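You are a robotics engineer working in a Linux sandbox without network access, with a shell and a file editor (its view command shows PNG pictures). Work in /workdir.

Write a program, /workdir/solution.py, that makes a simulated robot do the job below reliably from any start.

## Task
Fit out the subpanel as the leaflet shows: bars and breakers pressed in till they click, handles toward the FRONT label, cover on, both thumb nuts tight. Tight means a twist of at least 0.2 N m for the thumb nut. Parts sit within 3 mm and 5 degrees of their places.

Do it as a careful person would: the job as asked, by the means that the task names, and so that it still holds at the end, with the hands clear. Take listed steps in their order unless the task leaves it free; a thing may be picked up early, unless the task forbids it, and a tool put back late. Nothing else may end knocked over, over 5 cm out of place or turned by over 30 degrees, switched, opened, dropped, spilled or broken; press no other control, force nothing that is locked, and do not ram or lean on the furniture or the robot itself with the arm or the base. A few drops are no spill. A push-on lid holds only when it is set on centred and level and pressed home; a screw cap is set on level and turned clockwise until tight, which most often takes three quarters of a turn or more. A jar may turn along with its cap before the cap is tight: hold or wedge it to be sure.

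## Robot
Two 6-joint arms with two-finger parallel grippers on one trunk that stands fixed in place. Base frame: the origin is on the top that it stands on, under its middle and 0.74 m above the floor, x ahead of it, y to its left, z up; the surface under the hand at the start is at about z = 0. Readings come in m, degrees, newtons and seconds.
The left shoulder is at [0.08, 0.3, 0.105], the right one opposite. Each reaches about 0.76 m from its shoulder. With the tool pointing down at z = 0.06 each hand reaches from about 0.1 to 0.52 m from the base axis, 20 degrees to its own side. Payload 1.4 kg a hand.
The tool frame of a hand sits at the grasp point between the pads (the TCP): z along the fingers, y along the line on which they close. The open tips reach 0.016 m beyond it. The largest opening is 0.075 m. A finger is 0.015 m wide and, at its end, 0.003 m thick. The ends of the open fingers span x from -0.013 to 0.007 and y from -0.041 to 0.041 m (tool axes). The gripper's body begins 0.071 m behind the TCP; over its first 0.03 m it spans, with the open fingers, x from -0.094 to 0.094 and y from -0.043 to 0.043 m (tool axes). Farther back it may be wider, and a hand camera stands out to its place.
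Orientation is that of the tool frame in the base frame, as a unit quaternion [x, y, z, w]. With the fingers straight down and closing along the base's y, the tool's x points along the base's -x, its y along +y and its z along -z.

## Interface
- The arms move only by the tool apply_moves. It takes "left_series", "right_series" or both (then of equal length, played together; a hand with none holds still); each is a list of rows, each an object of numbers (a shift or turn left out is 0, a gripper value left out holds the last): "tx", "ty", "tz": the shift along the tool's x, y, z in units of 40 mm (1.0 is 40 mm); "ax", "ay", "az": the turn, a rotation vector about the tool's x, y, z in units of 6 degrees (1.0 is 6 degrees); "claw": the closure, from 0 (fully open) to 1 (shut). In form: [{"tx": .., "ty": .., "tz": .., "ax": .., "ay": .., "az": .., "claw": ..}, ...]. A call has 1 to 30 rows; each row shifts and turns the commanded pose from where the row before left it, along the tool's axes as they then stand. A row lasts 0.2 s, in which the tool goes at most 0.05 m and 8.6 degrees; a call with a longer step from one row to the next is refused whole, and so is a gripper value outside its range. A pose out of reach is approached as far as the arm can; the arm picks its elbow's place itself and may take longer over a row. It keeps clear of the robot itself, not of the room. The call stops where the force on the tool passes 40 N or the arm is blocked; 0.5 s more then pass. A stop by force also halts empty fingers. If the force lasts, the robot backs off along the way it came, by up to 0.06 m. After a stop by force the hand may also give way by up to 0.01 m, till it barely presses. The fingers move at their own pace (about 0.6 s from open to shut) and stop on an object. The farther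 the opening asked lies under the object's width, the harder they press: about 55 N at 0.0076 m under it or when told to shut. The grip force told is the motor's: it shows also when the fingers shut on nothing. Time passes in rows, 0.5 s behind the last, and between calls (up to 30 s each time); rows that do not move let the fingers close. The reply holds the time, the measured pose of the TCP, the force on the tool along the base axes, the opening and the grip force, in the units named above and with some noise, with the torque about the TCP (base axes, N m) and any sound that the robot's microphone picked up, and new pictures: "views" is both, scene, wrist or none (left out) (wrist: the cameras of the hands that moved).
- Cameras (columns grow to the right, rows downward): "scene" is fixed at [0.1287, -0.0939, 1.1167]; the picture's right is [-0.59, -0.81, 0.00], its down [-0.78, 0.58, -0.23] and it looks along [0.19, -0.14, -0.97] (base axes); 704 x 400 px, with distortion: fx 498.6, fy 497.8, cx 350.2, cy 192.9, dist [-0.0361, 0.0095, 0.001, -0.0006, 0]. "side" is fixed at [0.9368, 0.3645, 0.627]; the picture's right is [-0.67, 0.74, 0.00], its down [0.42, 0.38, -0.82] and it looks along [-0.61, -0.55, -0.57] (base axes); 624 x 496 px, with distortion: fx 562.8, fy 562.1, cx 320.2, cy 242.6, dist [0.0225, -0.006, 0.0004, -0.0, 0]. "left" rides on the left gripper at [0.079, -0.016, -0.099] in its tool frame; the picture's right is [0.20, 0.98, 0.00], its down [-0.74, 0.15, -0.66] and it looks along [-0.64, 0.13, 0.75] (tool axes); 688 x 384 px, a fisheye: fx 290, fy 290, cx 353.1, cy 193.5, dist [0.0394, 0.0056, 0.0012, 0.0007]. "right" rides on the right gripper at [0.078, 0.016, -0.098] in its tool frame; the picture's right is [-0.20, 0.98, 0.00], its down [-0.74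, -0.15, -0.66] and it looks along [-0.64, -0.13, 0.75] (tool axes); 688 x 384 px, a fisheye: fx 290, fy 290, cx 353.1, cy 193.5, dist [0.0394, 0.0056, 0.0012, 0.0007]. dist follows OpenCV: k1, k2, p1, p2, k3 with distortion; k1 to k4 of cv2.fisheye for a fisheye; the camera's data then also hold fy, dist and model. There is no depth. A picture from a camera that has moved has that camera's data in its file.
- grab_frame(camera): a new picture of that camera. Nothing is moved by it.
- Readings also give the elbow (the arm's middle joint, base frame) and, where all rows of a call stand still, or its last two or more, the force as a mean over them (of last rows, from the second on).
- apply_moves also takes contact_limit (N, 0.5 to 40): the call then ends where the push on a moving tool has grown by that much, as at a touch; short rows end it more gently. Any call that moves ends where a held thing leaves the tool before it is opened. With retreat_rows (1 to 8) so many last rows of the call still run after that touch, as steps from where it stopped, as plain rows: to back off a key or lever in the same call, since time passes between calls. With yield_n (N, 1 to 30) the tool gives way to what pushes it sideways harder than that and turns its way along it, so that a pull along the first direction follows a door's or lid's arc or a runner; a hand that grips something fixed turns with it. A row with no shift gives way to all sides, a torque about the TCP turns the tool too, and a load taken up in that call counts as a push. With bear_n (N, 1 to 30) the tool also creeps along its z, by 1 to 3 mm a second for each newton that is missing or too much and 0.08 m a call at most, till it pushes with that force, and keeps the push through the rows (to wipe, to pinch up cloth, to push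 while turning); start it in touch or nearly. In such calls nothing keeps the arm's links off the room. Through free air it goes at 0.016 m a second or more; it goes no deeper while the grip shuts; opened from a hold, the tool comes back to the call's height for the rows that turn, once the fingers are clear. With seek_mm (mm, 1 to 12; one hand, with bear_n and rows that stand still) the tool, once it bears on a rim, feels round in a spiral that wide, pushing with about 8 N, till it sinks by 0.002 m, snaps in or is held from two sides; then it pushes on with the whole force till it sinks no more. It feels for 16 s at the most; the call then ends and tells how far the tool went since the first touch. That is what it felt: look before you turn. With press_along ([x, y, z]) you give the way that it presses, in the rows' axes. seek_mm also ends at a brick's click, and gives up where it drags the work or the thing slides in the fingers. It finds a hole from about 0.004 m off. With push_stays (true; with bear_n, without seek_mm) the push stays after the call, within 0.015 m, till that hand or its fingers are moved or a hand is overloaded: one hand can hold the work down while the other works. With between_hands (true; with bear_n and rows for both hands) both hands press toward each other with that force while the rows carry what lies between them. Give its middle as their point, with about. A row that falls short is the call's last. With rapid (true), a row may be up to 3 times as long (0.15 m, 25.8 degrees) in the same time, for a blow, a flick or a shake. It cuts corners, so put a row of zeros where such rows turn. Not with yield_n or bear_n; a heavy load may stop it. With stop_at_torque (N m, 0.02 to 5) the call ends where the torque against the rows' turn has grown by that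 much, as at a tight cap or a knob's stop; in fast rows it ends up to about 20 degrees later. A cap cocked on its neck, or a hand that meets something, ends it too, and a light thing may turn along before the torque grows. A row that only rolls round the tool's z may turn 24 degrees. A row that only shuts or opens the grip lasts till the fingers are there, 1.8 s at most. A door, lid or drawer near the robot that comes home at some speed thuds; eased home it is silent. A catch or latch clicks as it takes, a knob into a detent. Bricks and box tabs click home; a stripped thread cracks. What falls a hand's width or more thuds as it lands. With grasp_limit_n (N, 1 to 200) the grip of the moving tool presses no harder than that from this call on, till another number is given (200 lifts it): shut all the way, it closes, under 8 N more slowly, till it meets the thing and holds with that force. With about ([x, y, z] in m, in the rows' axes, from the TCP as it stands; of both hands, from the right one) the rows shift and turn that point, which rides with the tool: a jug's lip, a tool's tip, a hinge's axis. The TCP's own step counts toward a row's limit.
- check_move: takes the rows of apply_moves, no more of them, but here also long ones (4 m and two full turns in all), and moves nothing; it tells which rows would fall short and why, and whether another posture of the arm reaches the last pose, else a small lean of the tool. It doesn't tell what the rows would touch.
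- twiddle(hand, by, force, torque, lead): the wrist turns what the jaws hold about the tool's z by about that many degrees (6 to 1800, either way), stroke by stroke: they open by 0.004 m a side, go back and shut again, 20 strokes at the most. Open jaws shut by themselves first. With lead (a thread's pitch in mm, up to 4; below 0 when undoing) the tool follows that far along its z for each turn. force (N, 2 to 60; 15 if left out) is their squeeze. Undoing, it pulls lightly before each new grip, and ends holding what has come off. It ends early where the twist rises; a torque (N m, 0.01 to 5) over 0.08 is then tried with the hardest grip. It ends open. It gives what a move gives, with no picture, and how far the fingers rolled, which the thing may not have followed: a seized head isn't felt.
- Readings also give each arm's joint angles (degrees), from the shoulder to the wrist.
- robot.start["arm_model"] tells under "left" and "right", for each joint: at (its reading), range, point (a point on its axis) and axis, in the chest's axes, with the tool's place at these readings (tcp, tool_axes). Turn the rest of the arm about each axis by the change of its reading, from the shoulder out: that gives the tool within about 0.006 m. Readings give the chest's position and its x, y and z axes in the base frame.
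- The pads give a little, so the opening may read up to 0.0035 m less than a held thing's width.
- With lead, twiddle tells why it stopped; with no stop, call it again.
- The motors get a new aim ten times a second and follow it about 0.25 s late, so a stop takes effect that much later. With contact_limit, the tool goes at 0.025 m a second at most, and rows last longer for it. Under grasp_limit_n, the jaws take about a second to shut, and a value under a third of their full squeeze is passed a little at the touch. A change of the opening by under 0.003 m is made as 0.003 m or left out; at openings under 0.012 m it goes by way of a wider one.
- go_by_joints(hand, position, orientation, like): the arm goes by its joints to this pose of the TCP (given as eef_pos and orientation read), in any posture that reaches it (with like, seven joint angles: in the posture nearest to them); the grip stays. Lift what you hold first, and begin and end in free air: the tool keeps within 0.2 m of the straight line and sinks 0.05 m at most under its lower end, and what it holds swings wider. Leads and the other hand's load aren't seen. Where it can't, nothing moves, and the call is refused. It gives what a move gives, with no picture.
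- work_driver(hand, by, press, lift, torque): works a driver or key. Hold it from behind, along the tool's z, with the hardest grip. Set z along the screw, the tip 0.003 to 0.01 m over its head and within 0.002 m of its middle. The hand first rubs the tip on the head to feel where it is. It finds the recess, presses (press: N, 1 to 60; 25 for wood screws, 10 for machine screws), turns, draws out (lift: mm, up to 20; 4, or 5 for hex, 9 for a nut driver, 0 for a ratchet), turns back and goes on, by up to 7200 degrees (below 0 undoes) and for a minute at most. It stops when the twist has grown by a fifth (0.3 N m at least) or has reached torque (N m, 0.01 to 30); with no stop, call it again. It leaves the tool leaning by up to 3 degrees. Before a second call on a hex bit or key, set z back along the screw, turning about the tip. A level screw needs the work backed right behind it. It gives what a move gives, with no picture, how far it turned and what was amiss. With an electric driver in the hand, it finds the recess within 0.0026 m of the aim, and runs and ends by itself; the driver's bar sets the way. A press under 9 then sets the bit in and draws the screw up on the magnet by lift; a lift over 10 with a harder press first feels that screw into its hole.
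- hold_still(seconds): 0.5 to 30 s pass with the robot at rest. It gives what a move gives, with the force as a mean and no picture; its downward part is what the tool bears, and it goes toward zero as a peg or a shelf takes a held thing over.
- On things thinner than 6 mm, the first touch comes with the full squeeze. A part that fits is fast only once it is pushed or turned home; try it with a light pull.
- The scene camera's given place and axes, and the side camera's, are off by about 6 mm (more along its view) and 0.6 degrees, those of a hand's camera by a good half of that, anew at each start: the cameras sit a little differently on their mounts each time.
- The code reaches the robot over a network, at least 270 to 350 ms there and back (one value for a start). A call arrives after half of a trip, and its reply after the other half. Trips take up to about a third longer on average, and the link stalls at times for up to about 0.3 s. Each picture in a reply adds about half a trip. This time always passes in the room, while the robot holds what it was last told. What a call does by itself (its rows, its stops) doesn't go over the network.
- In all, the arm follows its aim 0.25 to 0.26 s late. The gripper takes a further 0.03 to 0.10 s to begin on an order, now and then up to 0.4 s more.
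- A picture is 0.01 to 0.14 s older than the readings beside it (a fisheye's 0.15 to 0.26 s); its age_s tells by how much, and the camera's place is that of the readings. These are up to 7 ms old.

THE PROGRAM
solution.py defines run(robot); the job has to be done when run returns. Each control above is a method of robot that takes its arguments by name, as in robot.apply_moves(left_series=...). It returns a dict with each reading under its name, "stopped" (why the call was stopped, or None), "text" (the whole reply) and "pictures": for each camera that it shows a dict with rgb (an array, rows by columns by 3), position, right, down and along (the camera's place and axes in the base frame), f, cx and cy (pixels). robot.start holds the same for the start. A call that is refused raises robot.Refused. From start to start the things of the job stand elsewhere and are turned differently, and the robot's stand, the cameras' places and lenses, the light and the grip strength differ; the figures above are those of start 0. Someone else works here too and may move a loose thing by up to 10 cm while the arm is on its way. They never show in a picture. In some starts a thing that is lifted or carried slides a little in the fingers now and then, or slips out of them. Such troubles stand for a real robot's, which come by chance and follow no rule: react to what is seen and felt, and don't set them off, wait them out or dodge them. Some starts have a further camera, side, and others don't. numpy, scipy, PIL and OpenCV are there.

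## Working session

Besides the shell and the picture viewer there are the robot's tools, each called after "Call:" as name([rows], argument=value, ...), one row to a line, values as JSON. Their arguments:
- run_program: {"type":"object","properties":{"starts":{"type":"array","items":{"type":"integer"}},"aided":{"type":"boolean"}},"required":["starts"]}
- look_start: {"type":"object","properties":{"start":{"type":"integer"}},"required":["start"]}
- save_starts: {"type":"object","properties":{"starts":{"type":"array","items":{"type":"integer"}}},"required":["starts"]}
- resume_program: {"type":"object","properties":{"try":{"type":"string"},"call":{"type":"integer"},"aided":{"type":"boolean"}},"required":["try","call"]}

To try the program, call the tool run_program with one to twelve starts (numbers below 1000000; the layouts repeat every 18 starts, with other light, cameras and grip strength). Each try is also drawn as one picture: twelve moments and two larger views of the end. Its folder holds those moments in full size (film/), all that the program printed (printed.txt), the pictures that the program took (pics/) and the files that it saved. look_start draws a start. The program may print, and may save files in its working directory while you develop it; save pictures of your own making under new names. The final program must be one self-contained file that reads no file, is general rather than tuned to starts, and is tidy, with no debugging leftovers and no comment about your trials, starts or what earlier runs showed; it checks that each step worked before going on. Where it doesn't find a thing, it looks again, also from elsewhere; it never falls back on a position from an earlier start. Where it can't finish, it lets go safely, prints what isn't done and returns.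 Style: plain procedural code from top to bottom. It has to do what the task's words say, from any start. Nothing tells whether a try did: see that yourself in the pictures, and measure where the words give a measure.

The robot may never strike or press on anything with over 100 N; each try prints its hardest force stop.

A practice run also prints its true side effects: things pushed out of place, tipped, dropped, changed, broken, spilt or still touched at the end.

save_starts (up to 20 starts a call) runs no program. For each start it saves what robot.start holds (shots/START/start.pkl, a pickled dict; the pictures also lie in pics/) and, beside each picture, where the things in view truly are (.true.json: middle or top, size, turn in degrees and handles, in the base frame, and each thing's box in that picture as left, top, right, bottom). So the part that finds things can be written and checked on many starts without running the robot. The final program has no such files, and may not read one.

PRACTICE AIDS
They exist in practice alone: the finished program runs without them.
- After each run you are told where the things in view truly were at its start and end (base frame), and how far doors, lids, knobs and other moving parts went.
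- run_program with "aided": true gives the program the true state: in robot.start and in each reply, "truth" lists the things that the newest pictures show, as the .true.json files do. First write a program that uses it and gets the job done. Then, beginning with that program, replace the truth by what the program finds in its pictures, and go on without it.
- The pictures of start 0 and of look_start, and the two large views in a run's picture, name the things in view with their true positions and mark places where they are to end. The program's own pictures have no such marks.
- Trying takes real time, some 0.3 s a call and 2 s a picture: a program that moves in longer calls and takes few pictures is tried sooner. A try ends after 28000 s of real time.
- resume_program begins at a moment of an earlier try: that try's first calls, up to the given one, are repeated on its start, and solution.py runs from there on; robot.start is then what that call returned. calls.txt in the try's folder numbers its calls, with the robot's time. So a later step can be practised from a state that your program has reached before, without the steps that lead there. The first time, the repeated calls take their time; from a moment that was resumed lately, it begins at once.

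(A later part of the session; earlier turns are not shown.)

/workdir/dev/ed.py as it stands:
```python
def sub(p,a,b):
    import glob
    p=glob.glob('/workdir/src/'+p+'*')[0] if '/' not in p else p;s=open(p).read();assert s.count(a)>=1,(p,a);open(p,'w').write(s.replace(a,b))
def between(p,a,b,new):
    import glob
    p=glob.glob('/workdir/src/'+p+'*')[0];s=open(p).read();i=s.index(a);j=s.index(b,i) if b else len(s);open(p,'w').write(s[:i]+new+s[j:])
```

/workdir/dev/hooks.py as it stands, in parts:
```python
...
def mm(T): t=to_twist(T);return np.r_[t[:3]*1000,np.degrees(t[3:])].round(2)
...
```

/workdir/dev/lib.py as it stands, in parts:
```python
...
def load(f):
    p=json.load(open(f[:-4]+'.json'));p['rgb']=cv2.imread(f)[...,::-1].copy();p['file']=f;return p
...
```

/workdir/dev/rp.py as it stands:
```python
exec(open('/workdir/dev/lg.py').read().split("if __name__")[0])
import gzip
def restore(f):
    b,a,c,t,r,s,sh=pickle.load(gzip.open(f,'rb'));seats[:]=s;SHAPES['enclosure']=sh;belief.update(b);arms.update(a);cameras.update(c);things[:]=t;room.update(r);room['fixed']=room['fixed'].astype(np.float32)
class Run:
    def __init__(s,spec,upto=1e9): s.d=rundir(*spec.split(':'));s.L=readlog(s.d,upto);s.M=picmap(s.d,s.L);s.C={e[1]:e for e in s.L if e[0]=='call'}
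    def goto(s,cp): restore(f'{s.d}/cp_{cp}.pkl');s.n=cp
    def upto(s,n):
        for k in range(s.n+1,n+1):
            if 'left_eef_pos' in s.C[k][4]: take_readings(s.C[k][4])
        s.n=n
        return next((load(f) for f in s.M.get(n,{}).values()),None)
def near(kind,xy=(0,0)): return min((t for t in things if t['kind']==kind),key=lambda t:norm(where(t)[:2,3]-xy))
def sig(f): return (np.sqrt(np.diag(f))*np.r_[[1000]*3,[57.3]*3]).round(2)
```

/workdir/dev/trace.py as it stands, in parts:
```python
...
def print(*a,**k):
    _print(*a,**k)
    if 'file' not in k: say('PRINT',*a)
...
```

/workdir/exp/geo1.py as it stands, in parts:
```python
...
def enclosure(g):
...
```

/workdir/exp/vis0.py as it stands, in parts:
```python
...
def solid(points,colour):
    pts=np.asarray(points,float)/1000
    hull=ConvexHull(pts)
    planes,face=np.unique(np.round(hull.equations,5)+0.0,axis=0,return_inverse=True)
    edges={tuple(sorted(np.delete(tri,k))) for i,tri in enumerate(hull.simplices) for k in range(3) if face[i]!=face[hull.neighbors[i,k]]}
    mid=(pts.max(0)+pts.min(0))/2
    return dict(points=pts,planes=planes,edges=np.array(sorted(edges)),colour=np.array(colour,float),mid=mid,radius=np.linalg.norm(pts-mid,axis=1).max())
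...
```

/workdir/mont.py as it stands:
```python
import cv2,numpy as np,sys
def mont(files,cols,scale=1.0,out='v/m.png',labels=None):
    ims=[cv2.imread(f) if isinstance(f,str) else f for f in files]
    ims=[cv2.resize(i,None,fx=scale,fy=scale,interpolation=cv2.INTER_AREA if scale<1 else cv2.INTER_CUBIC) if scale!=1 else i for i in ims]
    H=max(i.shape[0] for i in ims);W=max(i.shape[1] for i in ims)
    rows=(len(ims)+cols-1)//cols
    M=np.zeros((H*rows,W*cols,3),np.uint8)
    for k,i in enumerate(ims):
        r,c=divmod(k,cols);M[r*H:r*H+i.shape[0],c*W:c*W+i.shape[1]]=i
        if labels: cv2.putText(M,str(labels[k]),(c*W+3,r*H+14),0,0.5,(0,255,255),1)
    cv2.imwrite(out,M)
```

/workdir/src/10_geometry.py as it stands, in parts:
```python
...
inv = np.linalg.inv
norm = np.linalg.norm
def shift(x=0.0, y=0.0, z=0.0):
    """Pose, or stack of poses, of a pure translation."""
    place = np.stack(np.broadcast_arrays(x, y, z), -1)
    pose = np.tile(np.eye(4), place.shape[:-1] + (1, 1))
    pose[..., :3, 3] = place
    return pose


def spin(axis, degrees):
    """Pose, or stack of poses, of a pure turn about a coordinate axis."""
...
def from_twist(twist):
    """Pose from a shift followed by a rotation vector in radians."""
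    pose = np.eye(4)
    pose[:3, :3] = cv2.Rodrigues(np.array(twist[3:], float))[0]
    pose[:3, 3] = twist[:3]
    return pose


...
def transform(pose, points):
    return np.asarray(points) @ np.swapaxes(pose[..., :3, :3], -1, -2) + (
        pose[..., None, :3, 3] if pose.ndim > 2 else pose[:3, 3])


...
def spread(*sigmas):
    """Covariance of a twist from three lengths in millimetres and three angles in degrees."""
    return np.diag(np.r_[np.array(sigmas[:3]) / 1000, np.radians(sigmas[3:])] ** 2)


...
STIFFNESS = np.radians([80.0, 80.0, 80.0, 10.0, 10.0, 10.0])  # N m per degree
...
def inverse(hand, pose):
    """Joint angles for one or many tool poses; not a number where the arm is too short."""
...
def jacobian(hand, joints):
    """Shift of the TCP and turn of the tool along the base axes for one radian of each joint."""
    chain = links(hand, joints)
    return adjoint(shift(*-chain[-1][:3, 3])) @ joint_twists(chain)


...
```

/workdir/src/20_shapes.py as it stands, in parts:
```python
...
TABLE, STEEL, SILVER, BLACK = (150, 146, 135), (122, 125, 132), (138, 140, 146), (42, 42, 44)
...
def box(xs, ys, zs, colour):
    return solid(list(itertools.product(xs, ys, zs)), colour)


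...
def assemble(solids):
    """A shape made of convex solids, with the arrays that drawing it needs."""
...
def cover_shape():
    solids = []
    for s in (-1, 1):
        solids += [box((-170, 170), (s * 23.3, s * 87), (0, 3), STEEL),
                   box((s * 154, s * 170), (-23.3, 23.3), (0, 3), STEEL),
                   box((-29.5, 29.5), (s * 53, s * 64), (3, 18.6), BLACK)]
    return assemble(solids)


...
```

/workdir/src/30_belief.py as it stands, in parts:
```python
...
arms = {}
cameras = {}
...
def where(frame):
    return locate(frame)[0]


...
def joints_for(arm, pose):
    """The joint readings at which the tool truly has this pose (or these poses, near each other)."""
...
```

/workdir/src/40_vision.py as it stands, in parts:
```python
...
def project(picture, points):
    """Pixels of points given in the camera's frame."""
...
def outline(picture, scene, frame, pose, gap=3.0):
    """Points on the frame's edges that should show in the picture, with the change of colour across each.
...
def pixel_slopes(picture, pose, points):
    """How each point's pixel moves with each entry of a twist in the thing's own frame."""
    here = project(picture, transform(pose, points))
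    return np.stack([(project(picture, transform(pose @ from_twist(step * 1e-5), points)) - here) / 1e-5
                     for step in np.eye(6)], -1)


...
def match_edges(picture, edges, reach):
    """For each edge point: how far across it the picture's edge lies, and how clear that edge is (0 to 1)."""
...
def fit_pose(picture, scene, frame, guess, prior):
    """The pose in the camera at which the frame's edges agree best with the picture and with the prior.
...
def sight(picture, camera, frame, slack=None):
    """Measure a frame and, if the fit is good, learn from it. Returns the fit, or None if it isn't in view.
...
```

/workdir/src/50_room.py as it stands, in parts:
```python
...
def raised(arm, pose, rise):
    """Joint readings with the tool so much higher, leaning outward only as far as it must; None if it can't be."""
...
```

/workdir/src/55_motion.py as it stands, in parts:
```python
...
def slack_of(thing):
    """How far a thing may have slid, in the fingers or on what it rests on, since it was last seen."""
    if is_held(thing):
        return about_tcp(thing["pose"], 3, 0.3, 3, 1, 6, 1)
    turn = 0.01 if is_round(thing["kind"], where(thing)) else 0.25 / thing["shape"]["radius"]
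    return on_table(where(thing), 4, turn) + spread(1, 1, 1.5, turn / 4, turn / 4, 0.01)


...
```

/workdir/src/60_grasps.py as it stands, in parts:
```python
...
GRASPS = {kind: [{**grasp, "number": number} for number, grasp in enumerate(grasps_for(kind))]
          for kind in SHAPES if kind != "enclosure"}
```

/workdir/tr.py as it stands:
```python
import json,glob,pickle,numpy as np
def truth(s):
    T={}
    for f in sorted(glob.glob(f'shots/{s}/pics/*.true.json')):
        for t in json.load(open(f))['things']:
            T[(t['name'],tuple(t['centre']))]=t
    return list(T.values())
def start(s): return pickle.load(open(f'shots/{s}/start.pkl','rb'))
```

View /workdir/v/m1.png

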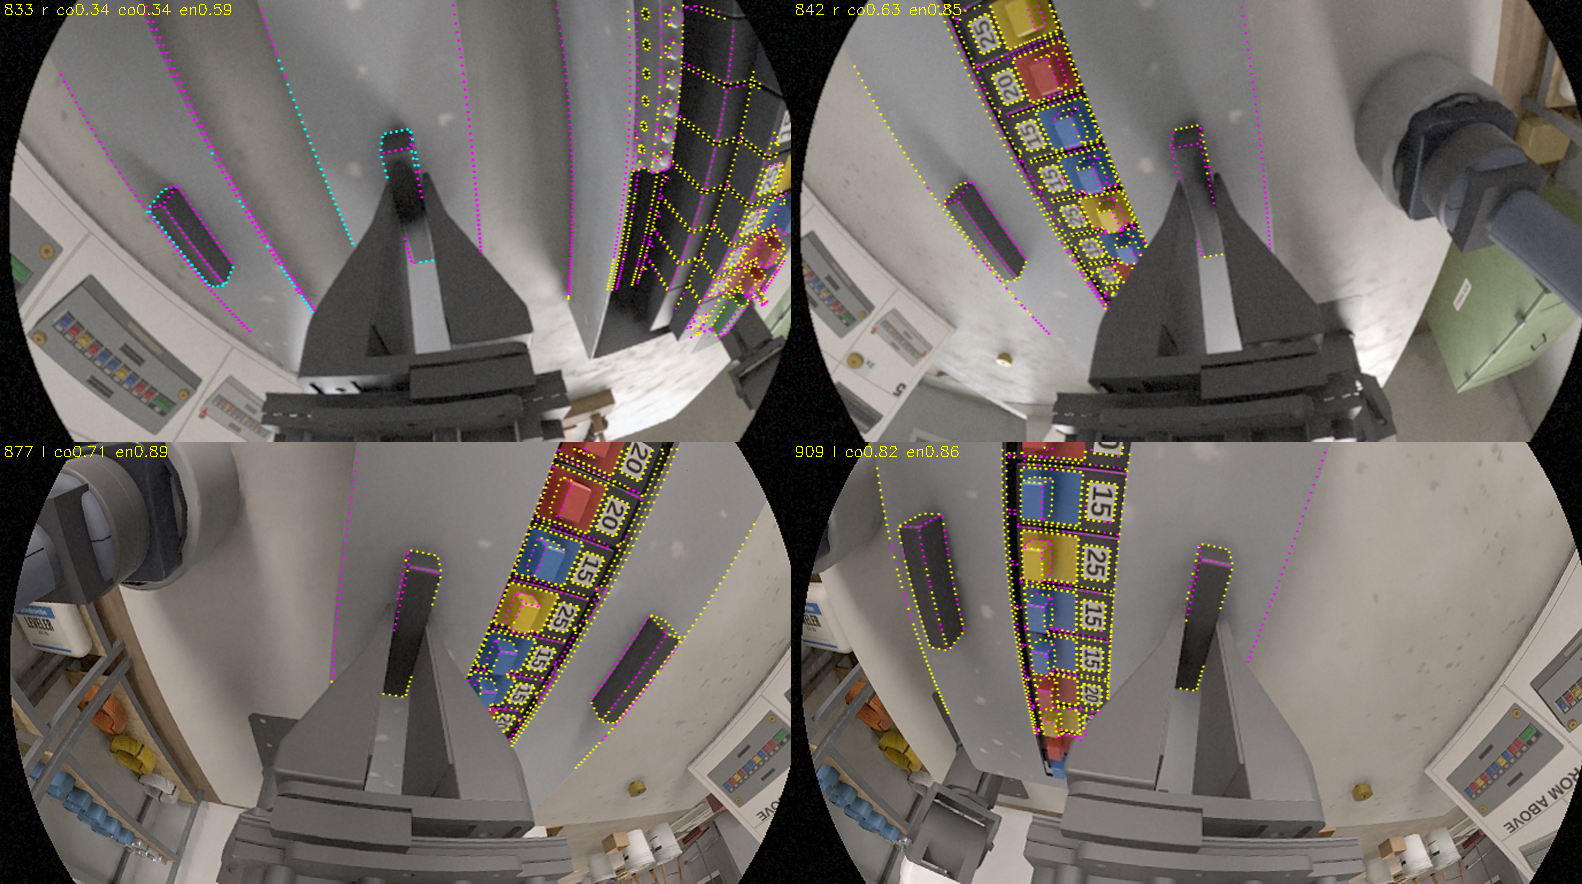

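```bash
cd /workdir && cat dev/lib.py && python - <<'E'
import json,glob
for s in (0,1,5):
    T=json.load(open(glob.glob(f'shots/{s}/pics/*scene.true.json')[0]))
    T=T if isinstance(T,list) else T.get('things',T)
    for t in T:
        if 'cover' in t['name'] or 'nut' in t['name'] or 'encl' in t['name']: print(s,{k:v for k,v in t.items() if k!='box'})
E
OMP_NUM_THREADS=1 python dev/lg.py 24:27 828,858,890,915 "z=1.15,cols=2,plain=True"
```

```text
import sys,glob,json,pickle,time,os
sys.path.insert(0,'/workdir')
for _f in sorted(glob.glob('/workdir/src/*.py')): exec(compile(open(_f).read(),_f,'exec'))
np.set_printoptions(precision=3,suppress=True,linewidth=170)
from mont import mont
from tr import truth,start
def load(f):
    p=json.load(open(f[:-4]+'.json'));p['rgb']=cv2.imread(f)[...,::-1].copy();p['file']=f;return p
def mm(T): t=to_twist(T);return np.r_[t[:3]*1000,np.degrees(t[3:])].round(2)
def kind_of(t):
    n=t['name']
    return n.split()[0] if 'breaker' in n or 'bar' in n else 'enclosure' if 'enclosure' in n else 'cover' if 'cover' in n else 'nut' if 'nut' in n else None
def tpose(t,flip=0):
    R=spin(Z,t['yaw'])
    if t['tilt']>45: R=R@(spin(X,90 if flip else -90) if 'bar' in t['name'] else spin(Y,90 if flip else -90))
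    return shift(*t['centre'])@R@shift(z=-t['size'][2]/2)
def draw(pic,fits,z=2,box=None,gam=.6):
    im=cv2.resize((255*(pic['rgb'][...,::-1]/255.)**gam).astype(np.uint8),None,fx=z,fy=z,interpolation=cv2.INTER_CUBIC)
    for f in fits:
        if not f: continue
        P=project(pic,transform(f['pose'],f['edges']['points']))
        for q,a in zip((P+.5)*z-.5,f['agreed']): cv2.circle(im,(int(q[0]*16),int(q[1]*16)),9 if z<3 else 14,((0,255,255) if f.get('good',1) else (255,255,0)) if a>.4 else (255,0,255),-1,cv2.LINE_AA,4)
    return im if box is None else im[int(box[1]*z):int(box[3]*z),int(box[0]*z):int(box[2]*z)]
0 {'name': 'subpanel enclosure', 'centre': [0.296, -0.202, 0.033], 'size': [0.336, 0.17, 0.066], 'yaw': -91.0, 'tilt': 0, 'foot_top_z': [0.0, 0.066]}
0 {'name': 'panel cover', 'centre': [0.497, -0.205, 0.01], 'size': [0.34, 0.174, 0.019], 'yaw': -91.0, 'tilt': 0, 'foot_top_z': [0.0, 0.019]}
0 {'name': 'thumb nut', 'centre': [0.543, 0.07, 0.008], 'size': [0.025, 0.025, 0.016], 'yaw': -67.0, 'tilt': 0, 'foot_top_z': [0.0, 0.016]}
1 {'name': 'subpanel enclosure', 'centre': [0.245, -0.34, 0.033], 'size': [0.336, 0.17, 0.066], 'yaw': -90.0, 'tilt': 0, 'foot_top_z': [0.0, 0.066]}
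1 {'name': 'panel cover', 'centre': [0.445, -0.34, 0.01], 'size': [0.34, 0.174, 0.019], 'yaw': -90.0, 'tilt': 0, 'foot_top_z': [0.0, 0.019]}
1 {'name': 'thumb nut', 'centre': [0.461, -0.108, 0.008], 'size': [0.025, 0.025, 0.016], 'yaw': -122.0, 'tilt': 0, 'foot_top_z': [0.0, 0.016]}
5 {'name': 'subpanel enclosure', 'centre': [0.28, -0.284, 0.033], 'size': [0.336, 0.17, 0.066], 'yaw': -94.0, 'tilt': 0, 'foot_top_z': [0.0, 0.066]}
5 {'name': 'panel cover', 'centre': [0.495, -0.29, 0.01], 'size': [0.34, 0.174, 0.019], 'yaw': -90.0, 'tilt': 0, 'foot_top_z': [0.0, 0.019]}
5 {'name': 'thumb nut', 'centre': [0.436, 0.024, 0.008], 'size': [0.025, 0.025, 0.016], 'yaw': 48.0, 'tilt': 0, 'foot_top_z': [0.0, 0.016]}
```

View /workdir/v/m1.png

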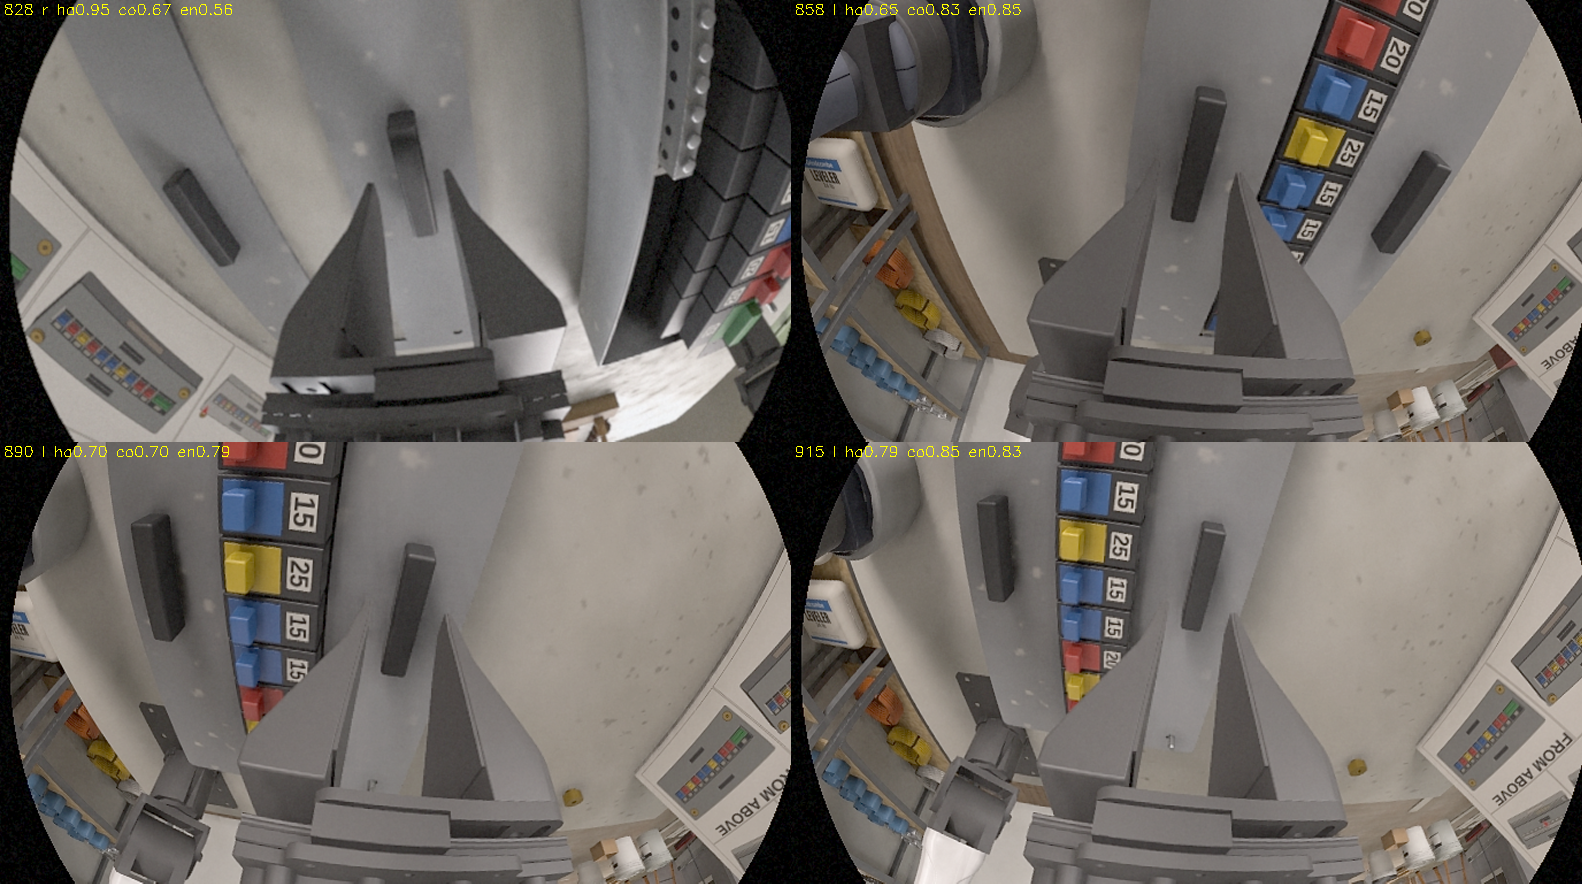

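```bash
cd /workdir && cat > exp/cov2.py <<'E'
exec(open('/workdir/dev/rp.py').read())
def shape(p):
    L,yc,w,h,c,win,out=p;S=[]
    for s in (-1,1):
        S+=[box((-170,170),(s*win,s*out),(0,3),STEEL),box((s*154,s*170),(-win,win),(0,3),STEEL)]
        S.append(solid([(a*(L-c*(k!=0)),s*yc+b*(w-c*(k!=1)),z) for a in(-1,1) for b in(-1,1) for k in range(3) for z in (3,h-c*(k!=2))],BLACK))
    return assemble(S)
D=[]
for spec in ['24:27','24:24','24:25','24:23','24:18','24:21']:
    R=Run(spec);n=0
    for e in R.L:
        if e[0]=='fit' and e[3]=='cover' and e[2] in arms.keys()|{'left','right'} and e[4]['support']>.55 and e[4]['count']>600 and e[1] in R.M and e[2] in R.M[e[1]]:
            if norm(e[4]['pose'][:3,3])<.26 and not any(d[0]==(spec,e[1]) for d in D):
                p=load(R.M[e[1]][e[2]]);k=e[4]['agreed']>.3
                D.append(((spec,e[1]),p,e[4]['pose'],e[4]['edges']['points']));n+=1
    print(spec,n)
pickle.dump(D,open('exp/cov2.pkl','wb'))
from scipy.spatial import cKDTree
def normal_eq(p,D,free):
    sh=shape(p);dsh=[shape(p+.05*np.eye(7)[k]) for k in free];H=np.zeros((len(free),)*2);g=np.zeros(len(free));tot=0;out=[]
    for key,pic,pose,pts in D:
        fr={'shape':sh};scene={'table':pose@shift(z=-.03),'bodies':[]}
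        ed=outline(pic,scene,fr,pose,2.0);keep=cKDTree(pts).query(ed['points'])[0]<.003
        ed={k:v[keep] for k,v in ed.items()}
        V=sh['points'];E=sh['edges']
        # parameter slopes through nearest edge
        a,b=E[:,0],E[:,1];t=np.clip(((ed['points'][:,None]-a)*(b-a)).sum(2)/((b-a)**2).sum(1),0,1);i=norm(a+t[...,None]*(b-a)-ed['points'][:,None],axis=2).argmin(1);t=t[np.arange(len(i)),i]
        ia,ib=cKDTree(V).query(a[i])[1],cKDTree(V).query(b[i])[1]
        here=project(pic,transform(pose,ed['points']))
        Jp=np.stack([((project(pic,transform(pose,ed['points']+(1-t[:,None])*(d['points']-V)[ia]+t[:,None]*(d['points']-V)[ib]))-here)*ed['across']).sum(1)/.05 for d in dsh],1)
        J=np.einsum('nc,ncp->np',ed['across'],pixel_slopes(pic,pose,ed['points']));off,cl=match_edges(pic,ed,2.0);st=np.zeros(6)
        for _ in range(4):
            w=cl/(1+(1.5*(off-J@st))**2);A=J.T*w@J+inv(spread(3,3,3,2,2,2))*.1;st=np.linalg.solve(A,J.T*w@off)
        B=J.T*w@Jp;H+=Jp.T*w@Jp-B.T@np.linalg.solve(A,B);g+=Jp.T*w@(off-J@st);tot+=w.sum();out.append((key,pic,pose@from_twist(st),pts))
    return H,g,tot,out
p=np.array([30,58.5,6,19,1.2,23.3,87.]);free=[0,1,2,3,4,5]
for it in range(6):
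    H,g,tot,D=normal_eq(p,D,free);print(p.round(2),round(tot));p[free]+=np.linalg.solve(H+np.eye(len(free))*5,g)
print(np.sqrt(np.diag(inv(H))))
E
OMP_NUM_THREADS=1 python exp/cov2.py
```

```text
24:27 25
24:24 28
24:25 0
24:23 0
24:18 0
24:21 0
[30.  58.5  6.  19.   1.2 23.3 87. ] 18736
[29.68 58.29  5.68 18.42  0.74 23.16 87.  ] 20872
[29.5  58.21  5.49 18.17  0.39 23.13 87.  ] 25432
[29.35 58.12  5.5  17.97  0.27 23.1  87.  ] 25927
[29.26 58.1   5.52 17.85  0.17 23.09 87.  ] 26081
[29.19 58.1   5.53 17.74  0.08 23.08 87.  ] 26411
[0.018 0.014 0.008 0.019 0.011 0.012]
```

```bash
cd /workdir && python - <<'E'
exec(open('/workdir/dev/ed.py').read())
sub('20_','''        solids += [box((-170, 170), (s * 23.3, s * 87), (0, 3), STEEL),
                   box((s * 154, s * 170), (-23.3, 23.3), (0, 3), STEEL),
                   box((-29.5, 29.5), (s * 53, s * 64), (3, 18.6), BLACK)]''','''        solids += [box((-170, 170), (s * 23.1, s * 87), (0, 3), STEEL),
                   box((s * 154, s * 170), (-23.1, 23.1), (0, 3), STEEL),
                   box((-29.2, 29.2), (s * 52.6, s * 63.6), (3, 17.8), BLACK)]''')
E
cat > exp/cov3.py <<'E'
exec(open('/workdir/dev/rp.py').read())
R=Run('24:27');new=cover_shape()
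for cp,calls in ((824,(826,828)),(836,(838,840,842,848)),(862,(864,866,869,872,875,877,883)),(894,(896,898,901,903,906,909,915))):
    for c in calls:
        R.goto(cp);pic=R.upto(c);F={e[3]:e[4] for e in R.L if e[0]=='fit' and e[1]==c};cam=cameras[[e[2] for e in R.L if e[0]=='fit' and e[1]==c][0]]
        cov,enc=near('cover'),enclosure();o=[]
        for sh in (cov['shape'],new):
            cov['shape']=sh;sc={'table':F['enclosure']['pose'],'bodies':[(cam['parent'],inv(cam['pose'])),(cov,F['cover']['pose']),(enc,F['enclosure']['pose'])]}
            a,b=F['cover'],F['enclosure']
            for _ in range(2):
                a=fit_pose(pic,sc,cov,a['pose'],spread(1.5,1.5,1.5,.7,.7,.4));b=fit_pose(pic,sc,enc,b['pose'],spread(1.5,1.5,1.5,.7,.7,.4))
            T=inv(b['pose'])@a['pose'];T=T@spin(Z,180*(T[0,0]<0));o.append((mm(shift(z=-.052)@T).round(1),round(a['support'],2)))
        print(c,*o[0],*o[1],sig(a['posterior']).round(1))
E
OMP_NUM_THREADS=1 python exp/cov3.py
```

```text
826 [  3.8 229.  -53.2   0.2   0.2  -6.5] 0.68 [  4.3 228.5 -52.3  -0.    0.1  -6.5] 0.79 [0.2 0.1 0.2 0.2 0.1 0.1]
828 [  3.6 230.1 -51.5   0.9  -0.3  -6.7] 0.63 [  4.2 229.4 -50.1   0.4  -0.   -6.4] 0.77 [0.2 0.1 0.2 0.1 0.2 0.1]
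838 [-7.6  1.6 46.3 -0.3  0.9 -0.3] 0.63 [-6.1 -0.  49.1 -1.   1.4  0. ] 0.65 [0.2 0.1 0.2 0.1 0.1 0.1]
840 [-0.3 -0.3 37.5 -0.1  0.4 -0.2] 0.66 [ 1.4 -2.2 40.7 -1.1  1.   0.2] 0.68 [0.2 0.1 0.2 0.1 0.1 0.1]
842 [-1.3 -0.6 20.1  0.9  0.1 -0.1] 0.62 [ 0.2 -2.4 23.   0.   0.7  0.2] 0.64 [0.2 0.1 0.2 0.1 0.1 0.1]
848 [ 0.9 -0.9 11.6 -0.4  0.9  0.4] 0.64 [ 2.  -1.7 13.8 -0.7  0.4  0.3] 0.69 [0.2 0.1 0.3 0.2 0.1 0.1]
864 [ 1.9 -6.5 45.4 -0.8  0.4 -0.5] 0.73 [ 0.9 -7.6 47.4 -1.2 -0.  -0.7] 0.8 [0.1 0.1 0.1 0.1 0.1 0.1]
866 [-0.4 -2.7 36.7 -0.8  0.1 -0.1] 0.75 [-1.2 -3.7 38.4 -1.1 -0.3 -0.3] 0.82 [0.1 0.1 0.1 0.1 0.1 0.1]
869 [-2.5  0.2 37.1 -0.   0.4  0.3] 0.75 [-3.4 -0.9 38.9 -0.4  0.   0.1] 0.81 [0.1 0.1 0.1 0.1 0.1 0.1]
872 [-3.3 -0.8 37.2 -1.   0.4  0.1] 0.75 [-3.5 -1.  37.7 -0.5  0.2  0.1] 0.79 [0.1 0.1 0.1 0.1 0.1 0.1]
875 [-2.4 -1.  38.7 -0.7  0.2  0.2] 0.76 [-2.7 -1.3 39.2 -0.3  0.   0.2] 0.8 [0.1 0.1 0.1 0.1 0.1 0.1]
877 [-0.3  0.1 18.   1.1  0.4  0.1] 0.73 [-1.3 -1.1 20.   0.6 -0.  -0.2] 0.77 [0.1 0.1 0.1 0.1 0.1 0.1]
883 [-1.9  1.5  6.8  2.7  1.4  0.4] 0.51 [-0.5  1.1  0.1  0.2  0.3  0. ] 0.87 [0.2 0.1 0.3 0.2 0.2 0.1]
896 [ 0.9  1.1 47.6 -0.3  0.1  0.2] 0.76 [ 0.3  1.6 49.   0.1 -0.   0.2] 0.86 [0.1 0.  0.1 0.1 0.2 0.1]
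898 [-2.4  0.2 31.9 -1.2  1.2  0.1] 0.84 [-3.   0.6 33.3 -0.8  0.9  0.2] 0.87 [0.1 0.  0.1 0.1 0.2 0.1]
901 [-1.2  0.1 38.5 -0.4  0.2  0.4] 0.72 [-1.9  0.6 39.9 -0.2 -0.1  0.5] 0.79 [0.1 0.  0.1 0.1 0.2 0.1]
903 [-1.2 -0.3 19.7 -0.1  0.2  0.2] 0.84 [-1.8  0.2 21.1  0.3 -0.   0.3] 0.85 [0.1 0.1 0.2 0.1 0.2 0.1]
906 [-1.7 -0.5 16.4 -0.2  0.6 -0.3] 0.85 [-2.4 -0.  17.8  0.1  0.4 -0.2] 0.85 [0.1 0.1 0.2 0.1 0.2 0.1]
909 [-0.4 -0.6 16.4 -0.3  0.8  0.3] 0.83 [-1.1 -0.2 17.8  0.1  0.7  0.4] 0.83 [0.1 0.1 0.2 0.1 0.2 0.1]
915 [-0.6 -0.9 -1.  -1.2  0.1 -0.4] 0.73 [-1.1 -0.7  0.5 -0.8  0.3 -0.3] 0.75 [0.1 0.  0.2 0.2 0.1 0.1]
```

```bash
cd /workdir && cat > exp/t.py <<'E'
exec(open('/workdir/dev/rp.py').read())
R=Run('24:27');R.goto(915);arm=arms['left'];nut=near('nut',(.528,.249));g=GRASPS['nut'][40]
for c in range(916,921):
    pic=R.upto(c)
    if pic is not None: sight(pic,cameras['left'],arm);f=sight(pic,cameras['left'],nut,slack_of(nut))
    print(c,mm(inv(where(nut)@g['pose'])@where(arm)),arm['joints'].round(0),R.C[c][4]['left_force'],(where(nut)[:3,3]*1000).round(1))
print(mm(g['pose']))
E
OMP_NUM_THREADS=1 python exp/t.py; cat dev/test7.py | head -70
```

```text
916 [-13.65 -32.43 -45.52   7.03  -3.64   0.58] [ -2.  58.  32.  78.  -2. -61.] [-6.1, 0.1, -2.4] [527.6 249.3   0. ]
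917 [-13.35 -32.31 -41.83   7.13  -3.53   0.54] [ -2.  58.  32.  78.  -2. -61.] [-3.2, -0.5, -1.7] [527.6 249.3   0.1]
918 [  7.26  13.15 -21.92  -2.87   1.83  -0.23] [ -1.  54.  44.  82.  -2. -62.] [-3.5, -0.9, -1.5] [527.6 249.3   0.1]
919 [  6.1   11.88 -22.    -2.84   1.9   -0.27] [ -1.  54.  44.  82.  -2. -62.] [-1.4, -0.5, -0.5] [527.5 249.3   0.1]
920 [  8.2   15.5  -11.37  -3.12   2.05   0.15] [ -1.  53.  49.  78.  -2. -61.] [0.2, 1.3, 4.7] [527.5 249.3   0.1]
[ -0.    -0.    20.6  -90.   155.88   0.  ]
def about_tcp(T,*s): A=adjoint(inv(T));return A@spread(*s)@A.T
def t_pick(robot,arm,part,G,rise=.045,**k):
    g=lambda h:shift(z=h)@where(part)@G['pose']
    travel(robot,arm,g(0),rise,claw=claw_for(G['opening']));look(robot,arm,[part])
    move(robot,arm,raised(arm,g(0),.018),.012);f=look(robot,arm,[part])[1][0];say('hover',f and round(f['support'],2),mm(inv(g(.018))@where(arm)))
    glide(robot,arm,g(0),.006,load=UNLOADED);say('down',mm(inv(g(0))@where(arm)))
    r=send(robot,arm,[],claw=1.0,still=4,**k);say('grip',show(r,arm['hand']),mm(inv(g(0))@where(arm)))
    e=to_twist(inv(where(arm))@where(part)@G['pose']);T=from_twist(e*[1,0,1,0,1,0])@inv(G['pose'])
    reset_frame(part,arm,T,about_tcp(T,1.5,.3,1.5,1.5,2,.4));arm['holds']=part
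    lift(robot,arm,.03);f=look(robot,arm,[part])[1][0];say('in hand',f and round(f['support'],2),mm(part['pose']@G['pose']),arm['sag'])
def t_align(robot,arm,part,E,seat,rises):
    g=lambda h:where(E)@shift(z=h)@seat@inv(part['pose']);off=lambda:mm(inv(where(E)@seat)@where(part))
    travel(robot,arm,g(0),rises[0]);look(robot,arm,[part,E])
    for h in rises[1:]:
        glide(robot,arm,g(h),.008);a=off();f=look(robot,arm,[part,E])[1];say('h',h,a,off(),[x and round(x['support'],2) for x in f],tru(arm['reply'],part))
def t_release(robot,arm,part,E,opening,rise=.04):
    send(robot,arm,[],claw=claw_for(opening),still=3);reset_frame(part,E,inv(where(E))@where(part),spread(2,2,2,2,2,2));arm['holds']=None
    lift(robot,arm,rise);f=look(robot,arm,[part,E])[1];say('released',mm(part['pose']),[x and round(x['support'],2) for x in f],tru(arm['reply'],part))
CORNER=np.array([.04,.0049,0])
def tilted(seat,e,pitch,roll,inset=(0,0,0),yaw=0):
    c=CORNER*(*e,0);return seat@shift(*c+np.array(inset)*(-e[0],-e[1],1))@spin(Z,yaw*e[0]*e[1])@spin(Y,pitch*e[0])@spin(X,-roll*e[1])@shift(*-c)
def t_bar(robot,arm,part,E,seat,e,side=2.5,down=3):
    S=where(E)@seat;off=lambda T:mm(inv(T)@where(part));corner=lambda:(transform(inv(S)@where(part),CORNER*(*e,0))-CORNER*(*e,0))*1000
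    def stage(name,poses,forces,ats):
        tools=np.array(poses)@inv(part['pose']);W=[]
        for P,T,f,at in zip(poses,tools,forces,ats):
            F=S[:3,:3]@(np.array(f)*(*e,-1));W.append(np.r_[F,np.cross(transform(P,at)-T[:3,3],F)])
        r=move(robot,arm,joints_for(arm,tools),.005,load=np.array(W),still=1);say(name,corner(),off(S)[3:],r[arm['hand']+'_force'],r['heard'],r['stopped'],tru(r,part));return r
    c=CORNER*(*e,0);o=np.zeros(3)
    stage('touch',[tilted(S,e,6,15,(.003,.002,.003))],[(0,0,down)],[c])
    stage('side',[tilted(S,e,6,15,(.003,.0005,.001))],[(0,side,down)],[c])
    stage('end',[tilted(S,e,6,15,(0,.0005,.001))],[(side,side,down)],[c])
    stage('pitch',[tilted(S,e,p,15,(0,.0005,.001),.7) for p in (4,2,0)],[(side,side,down)]*3,[c,c,o])
    stage('roll',[tilted(S,e,0,p) for p in (15,10,5,0)],[(side/2,side,down+2)]*4,[o]*4)
    for F in (12,22,32):
        if stage('press',[S],[(0,0,F)],[o])['heard']: break
    stage('unload',[S],[(0,0,0)],[o])

def run(robot):
    robot=_Spy(robot);restore(robot,'/workdir/runs/014_start0/cp_on_20.pkl');arm=arms['right'];E=near('enclosure',(0,0));part=arm['holds']
    G=GRASPS['nut'][0];seat=list_seats()[15]['pose']
    def tool(angle,grip,h): return where(E)@shift(*(inv(where(E))@where(part))[:2,3],h)@spin(Z,angle)@grip
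    def defl(): return ((inverse('right',arm['aim'])-arm['joints']-arm['sag'])*STIFFNESS)[5].round(2)
    h=(inv(where(E))@where(part))[2,3];grip=shift(z=-h)@inv(where(E)@shift(*(inv(where(E))@where(part))[:2,3]))@where(arm)
    a0=np.degrees(np.arctan2(-grip[1,0],-grip[0,0]));grip=G['pose'];j=arm['joints'][5]
    A=np.arange(-180,180,5.);J=joints_for(arm,np.array([tool(a,grip,h) for a in A]));lo=A[np.argmin(abs(J[:,5]+95))];say(a0,lo,h)
    r=move(robot,arm,joints_for(arm,np.array([where(part)@spin(Z,-a)@inv(part['pose']) for a in np.arange(5,90,5)])),.03,load=np.array([0,0,-5,0,0,0]));say('first',defl(),show(r),extra(r))
    for k in range(16):
        send(robot,arm,[],claw=claw_for(.036),still=2)
        if arm['holds']: arm['holds']=None;reset_frame(part,E,shift(.15,.064,h),spread(.5,.5,1,.5,.5,.01))
        loosen(part,spread(.1,.1,.8,.1,.1,.01));h=part['pose'][2,3]
        B=np.arange(lo-190,lo+1,5.);J=joints_for(arm,np.array([tool(a,grip,h) for a in B]));i=np.argmin(abs(J[:,5]-arm['joints'][5]))
        move(robot,arm,J[i:],.03);f=look(robot,arm,[part])[1][0];h=part['pose'][2,3];e=mm(inv(tool(lo,grip,h))@where(arm))
        r=send(robot,arm,[],claw=1.0,still=1,grasp_limit_n=12);g=(r['right_width'],r['right_finger_force']);t=r['t']
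        r=move(robot,arm,joints_for(arm,np.array([tool(a,grip,h) for a in B[::-1]])),.03,load=np.array([0,0,-2,0,0,0]),stop_at_torque=.12)
        say(k,mm(part['pose']),round(f['support'],2),e[:3],g,round(r['t']-t,1),arm['joints'][5].round(1),defl(),r['right_wrist_torque'],r['stopped'],extra(r))
        if r['stopped']: break
    checkpoint('snug')
    r=send(robot,arm,[],claw=1.0,still=1,grasp_limit_n=40)
    for tq in (.1,.1,.2,.2,.3,.3,.3,.3,.4,.4,.4,0):
        r=move(robot,arm,arm['joints'],.01,load=np.array([0,0,0,0,0,-tq]),still=2);say(tq,arm['joints'][5].round(2),defl(),r['right_wrist_torque'],r['right_finger_force'],extra(r))
    send(robot,arm,[],claw=claw_for(.04),still=3);lift(robot,arm,.02);loosen(part,spread(.1,.1,.8,.1,.1,.01));look(robot,arm,[part]);say(mm(part['pose']))
```

```bash
cd /workdir && cat > exp/t.py <<'E'
exec(open('/workdir/dev/rp.py').read())
R=Run('24:27');R.goto(915);arm=arms['left'];nut=near('nut',(.528,.249));g=GRASPS['nut'][40]
print(arm['sag'],arm['adrift'],inverse('left',arm['aim'])-arm['joints'])
aim=arm['aim']
for c in range(916,921):
    k=R.C[c][3];R.upto(c)
    for r in k.get('left_series',[]): aim=aim@from_twist(np.r_[np.array([r['tx'],r['ty'],r['tz']])*.04,np.radians(6*np.array([r['ax'],r['ay'],r['az']]))])
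    print(c,R.C[c][2],len(k.get('left_series',[])),inverse('left',aim).round(1),arm['joints'].round(1),(aim[:3,3]*1000).round(),R.C[c][4]['left_eef_pos'])
print(joints_for(arm,where(nut)@g['pose']),raised(arm,where(nut)@g['pose'],.018),raised(arm,where(nut)@g['pose'],.045))
print(R.C[916][4]['text'][:900])
E
OMP_NUM_THREADS=1 python exp/t.py
```

```text
[-0.202  0.19  -0.454  0.263 -0.604 -0.045] False [-0.14   0.64  -0.854  0.463 -0.489  0.078]
916 apply_moves 23 [ -1.5  57.5  32.9  85.8  -2.3 -61.7] [ -1.6  57.5  32.   78.4  -2.1 -61.3] [542. 243.  66.] [0.5751, 0.2409, 0.0706]
917 apply_moves 1 [ -1.5  57.5  32.9  85.8  -2.3 -61.7] [ -1.6  57.5  32.   78.3  -2.1 -61.3] [542. 243.  66.] [0.5752, 0.241, 0.0707]
918 apply_moves 5 [ -1.1  53.7  44.6  82.2  -2.1 -61.8] [ -1.2  54.1  43.9  81.5  -2.1 -61.6] [520. 246.  46.] [0.5247, 0.2454, 0.0464]
919 apply_moves 1 [ -1.1  53.7  44.6  82.2  -2.1 -61.8] [ -1.2  54.1  43.9  81.5  -2.1 -61.6] [520. 246.  46.] [0.5248, 0.2455, 0.0464]
920 apply_moves 6 [ -1.5  53.1  50.4  75.6  -1.7 -61.4] [ -1.4  52.8  48.7  78.2  -2.1 -61.2] [525. 244.  25.] [0.521, 0.2437, 0.0355]
[ -1.507  53.912  49.329  72.873  -1.938 -61.472] [ -1.489  54.195  44.737  77.075  -1.942 -61.461] [ -1.463  56.087  35.027  84.81   -1.944 -61.441]
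t: 2058.2
left_eef_pos: [0.5751, 0.2409, 0.0706]
left_orientation: [-0.494, 0.863, -0.07, 0.081]
left_force: [-6.1, 0.1, -2.4]
left_wrist_torque: [0.03, -0.44, -0.02]
left_width: 0.0417
left_finger_force: 0.1
left_joint angles: [1.6, 57.6, 0.0, 32.0, 78.3, 87.9, 61.3]
left_elbow: [0.3031, 0.2931, 0.247]
right_eef_pos: [-0.1916, -0.5872, 0.2076]
right_orientation: [0.881, 0.406, -0.227, 0.09]
right_force: [0.1, 0.4, 0.1]
right_wrist_torque: [0.01, 0.01, 0.0]
right_width: 0.0367
right_finger_force: 0.0
right_joint angles: [-130.5, 10.1, 0.0, 76.3, 65.4, 91.5, -0.3]
right_elbow: [0.017, -0.3499, 0.365]
left joints allow a turn about the tool's z of: [0.0, -50.0]
chest position: [0.0, 0.0001, 0.1051]
chest axes: [[1.0, 0.0, 0.0], [0.0, 1.0, 0.0], [0.0, 0.0, 1.0]]
```

```bash
cd /workdir && ls runs/024_start27/ | grep -v cp_; ls runs/024_start27/film | tail -5; cat > exp/t.py <<'E'
exec(open('/workdir/dev/rp.py').read())
R=Run('24:27')
ims=[cv2.imread(f) for c in (917,919) for f in R.M[c].values()]+[cv2.imread(f) for f in R.M[0].values() if 'scene' in f or 'side' in f]
mont(ims,2,1,'v/m1.png',None)
E
OMP_NUM_THREADS=1 python exp/t.py
```

```text
calls.txt
film
film.png
log.pkl
pics
printed.txt
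solution.py
trace.txt
07_905s.png
08_1114s.png
09_1380s.png
10_1700s.png
11_2090s.png
```

View /workdir/v/m1.png

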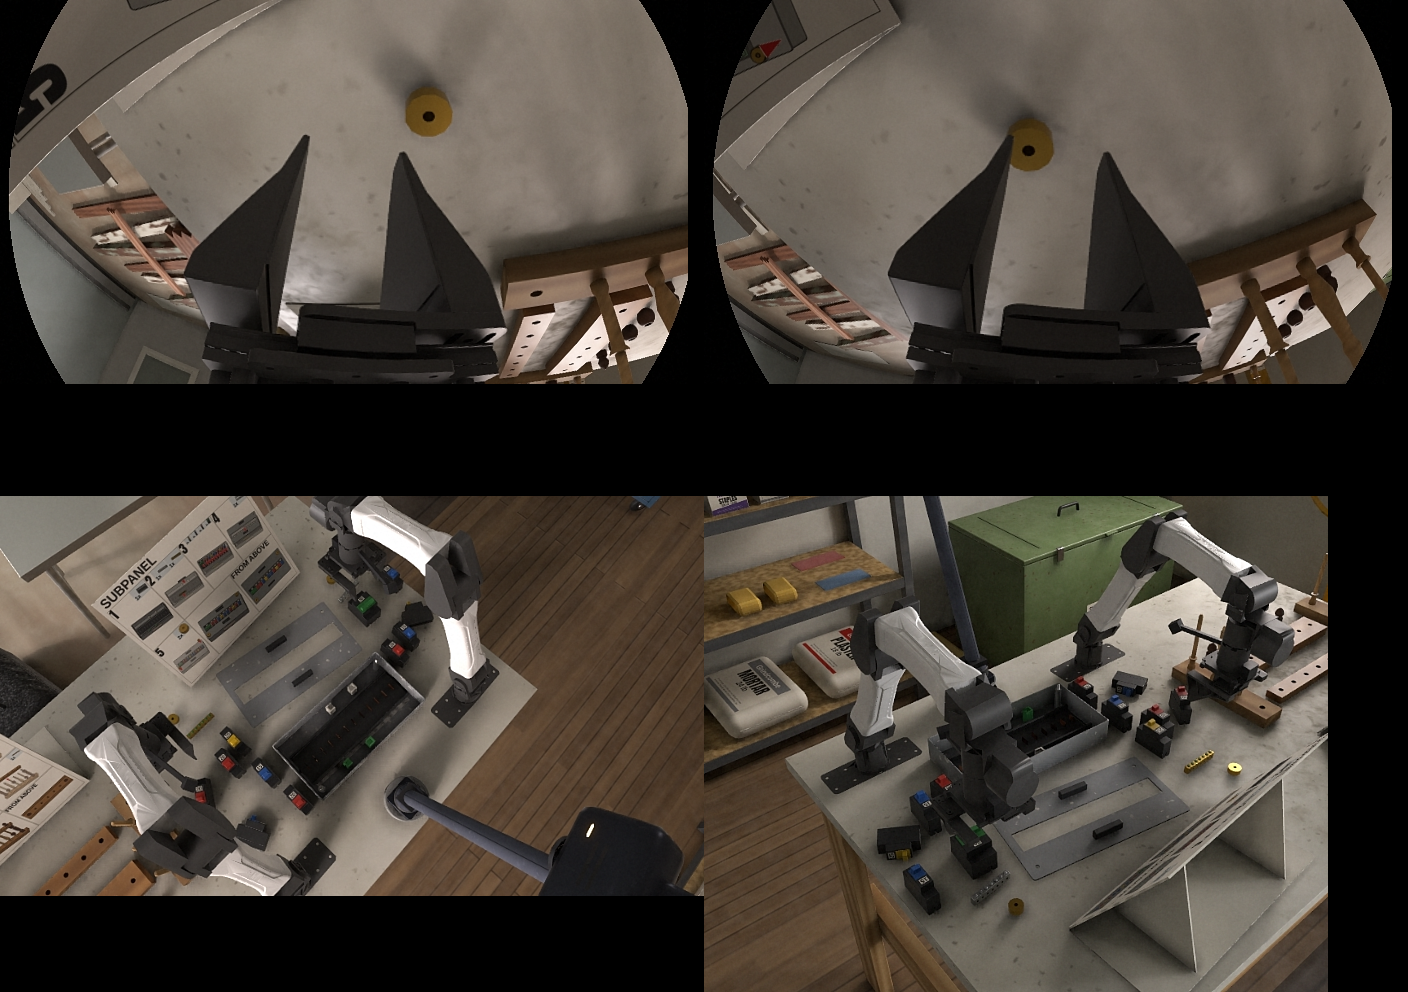

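```bash
cd /workdir && cat > exp/t.py <<'E'
exec(open('/workdir/dev/rp.py').read())
R=Run('24:27');R.goto(915);arm=arms['left']
for c in range(915,928):
    R.upto(c);r=R.C[c][4];print(c,arm['joints'].round(1),(np.r_[r['left_force'],r['left_wrist_torque']]@jacobian('left',arm['joints'])/STIFFNESS).round(1),r['t'],r['stopped'])
R.goto(915);aim=arm['aim']
for r in R.C[916][3]['left_series']:
    aim=aim@from_twist(np.r_[np.array([r['tx'],r['ty'],r['tz']])*.04,np.radians(6*np.array([r['ax'],r['ay'],r['az']]))]);print(inverse('left',aim).round(0),(aim[:3,3]*1000).round(),end=' | ')
E
OMP_NUM_THREADS=1 python exp/t.py; python -c "
from PIL import Image;print(Image.open('runs/024_start27/film/11_2090s.png').size)"
```

```text
915 [-63.1  35.5  55.2  84.7  -2.4  30. ] [ 0.2  0.4  0.5  2.2  0.4 -0.2] 2051.4 None
916 [ -1.6  57.5  32.   78.4  -2.1 -61.3] [-0.2  0.7  0.9  6.2  0.4  1.7] 2058.2 None
917 [ -1.6  57.5  32.   78.3  -2.1 -61.3] [-0.3  0.4  0.4  2.2 -0.3  0.8] 2059.3 None
918 [ -1.2  54.1  43.9  81.5  -2.1 -61.6] [-0.5  0.6  0.7  4.  -0.6  1. ] 2061.5 None
919 [ -1.2  54.1  43.9  81.5  -2.1 -61.6] [-0.2  0.2  0.2  1.3 -0.1  0.2] 2062.5 None
920 [ -1.4  52.8  48.7  78.2  -2.1 -61.2] [ 0.4 -1.5 -0.8  0.1  0.2  0.2] 2064.8 None
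921 [ -1.4  52.9  48.7  80.9  -2.3 -61.2] [-0.   0.3  0.3  1.   0.   0.1] 2066.3 None
922 [ -1.4  52.8  48.6  81.2  -2.3 -61.2] [-0.  -0.4 -0.4 -1.3 -0.7 -0.2] 2067.8 None
923 [ -1.1  43.   44.8  83.   -3.  -60.9] [ 0.1 -0.1 -0.2 -2.   0.5 -0.1] 2070.7 None
924 [ -0.7  45.8  52.5  81.9  -2.2 -90.6] [-0.4  0.   0.4  3.8 -0.8  0.8] 2073.2 None
925 [ -0.6  45.8  52.8  81.7  -2.2 -90.6] [-0.2  0.   0.1  0.6 -0.4  0.3] 2074.3 None
926 [ -0.6  47.1  58.3  71.4  -1.9 -91. ] [-0.2 -0.4 -0.5 -2.4 -1.2 -0.5] 2076.7 None
927 [ -0.7  47.1  58.3  71.3  -1.9 -91. ] [ 0.4 -0.3 -0.3 -1.5  0.8 -0.1] 2077.8 None
[-62.  37.  54.  85.  -3.  28.] [261. -49. 131.] | [-59.  38.  53.  85.  -3.  23.] [277. -42. 129.] | [-56.  39.  52.  85.  -3.  19.] [293. -34. 126.] | [-53.  40.  51.  85.  -3.  15.] [308. -26. 123.] | [-50.  41.  50.  85.  -3.  11.] [324. -17. 120.] | [-47.  42.  49.  85.  -3.   6.] [339.  -7. 117.] | [-44.  43.  48.  85.  -3.   2.] [354.   3. 115.] | [-41.  44.  47.  85.  -3.  -2.] [370.  14. 112.] | [-39.  45.  46.  85.  -3.  -7.] [384.  25. 109.] | [-36.  46.  45.  85.  -3. -11.] [399.  38. 105.] | [-33.  47.  44.  85.  -3. -15.] [414.  50. 102.] | [-30.  48.  43.  86.  -3. -20.] [428.  64.  99.] | [-27.  49.  42.  86.  -3. -24.] [442.  79.  96.] | [-24.  50.  41.  86.  -2. -28.] [455.  94.  93.] | [-21.  51.  40.  86.  -2. -33.] [469. 110.  89.] | [-18.  52.  39.  86.  -2. -37.] [481. 127.  86.] | [-15.  53.  38.  86.  -2. -41.] [494. 145.  83.] | [-12.  54.  37.  86.  -2. -46.] [505. 164.  79.] | [ -9.  55.  36.  86.  -2. -50.] [516. 184.  76.] | [ -6.  56.  35.  86.  -2. -54.] [527. 205.  72.] | [ -3.  57.  34.  86.  -2. -59.] [536. 227.  69.] | [ -2.  57.  33.  86.  -2. -61.] [540. 238.  67.] | [ -1.  57.  33.  86.  -2. -62.] [542. 243.  66.] | (640, 400)
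```

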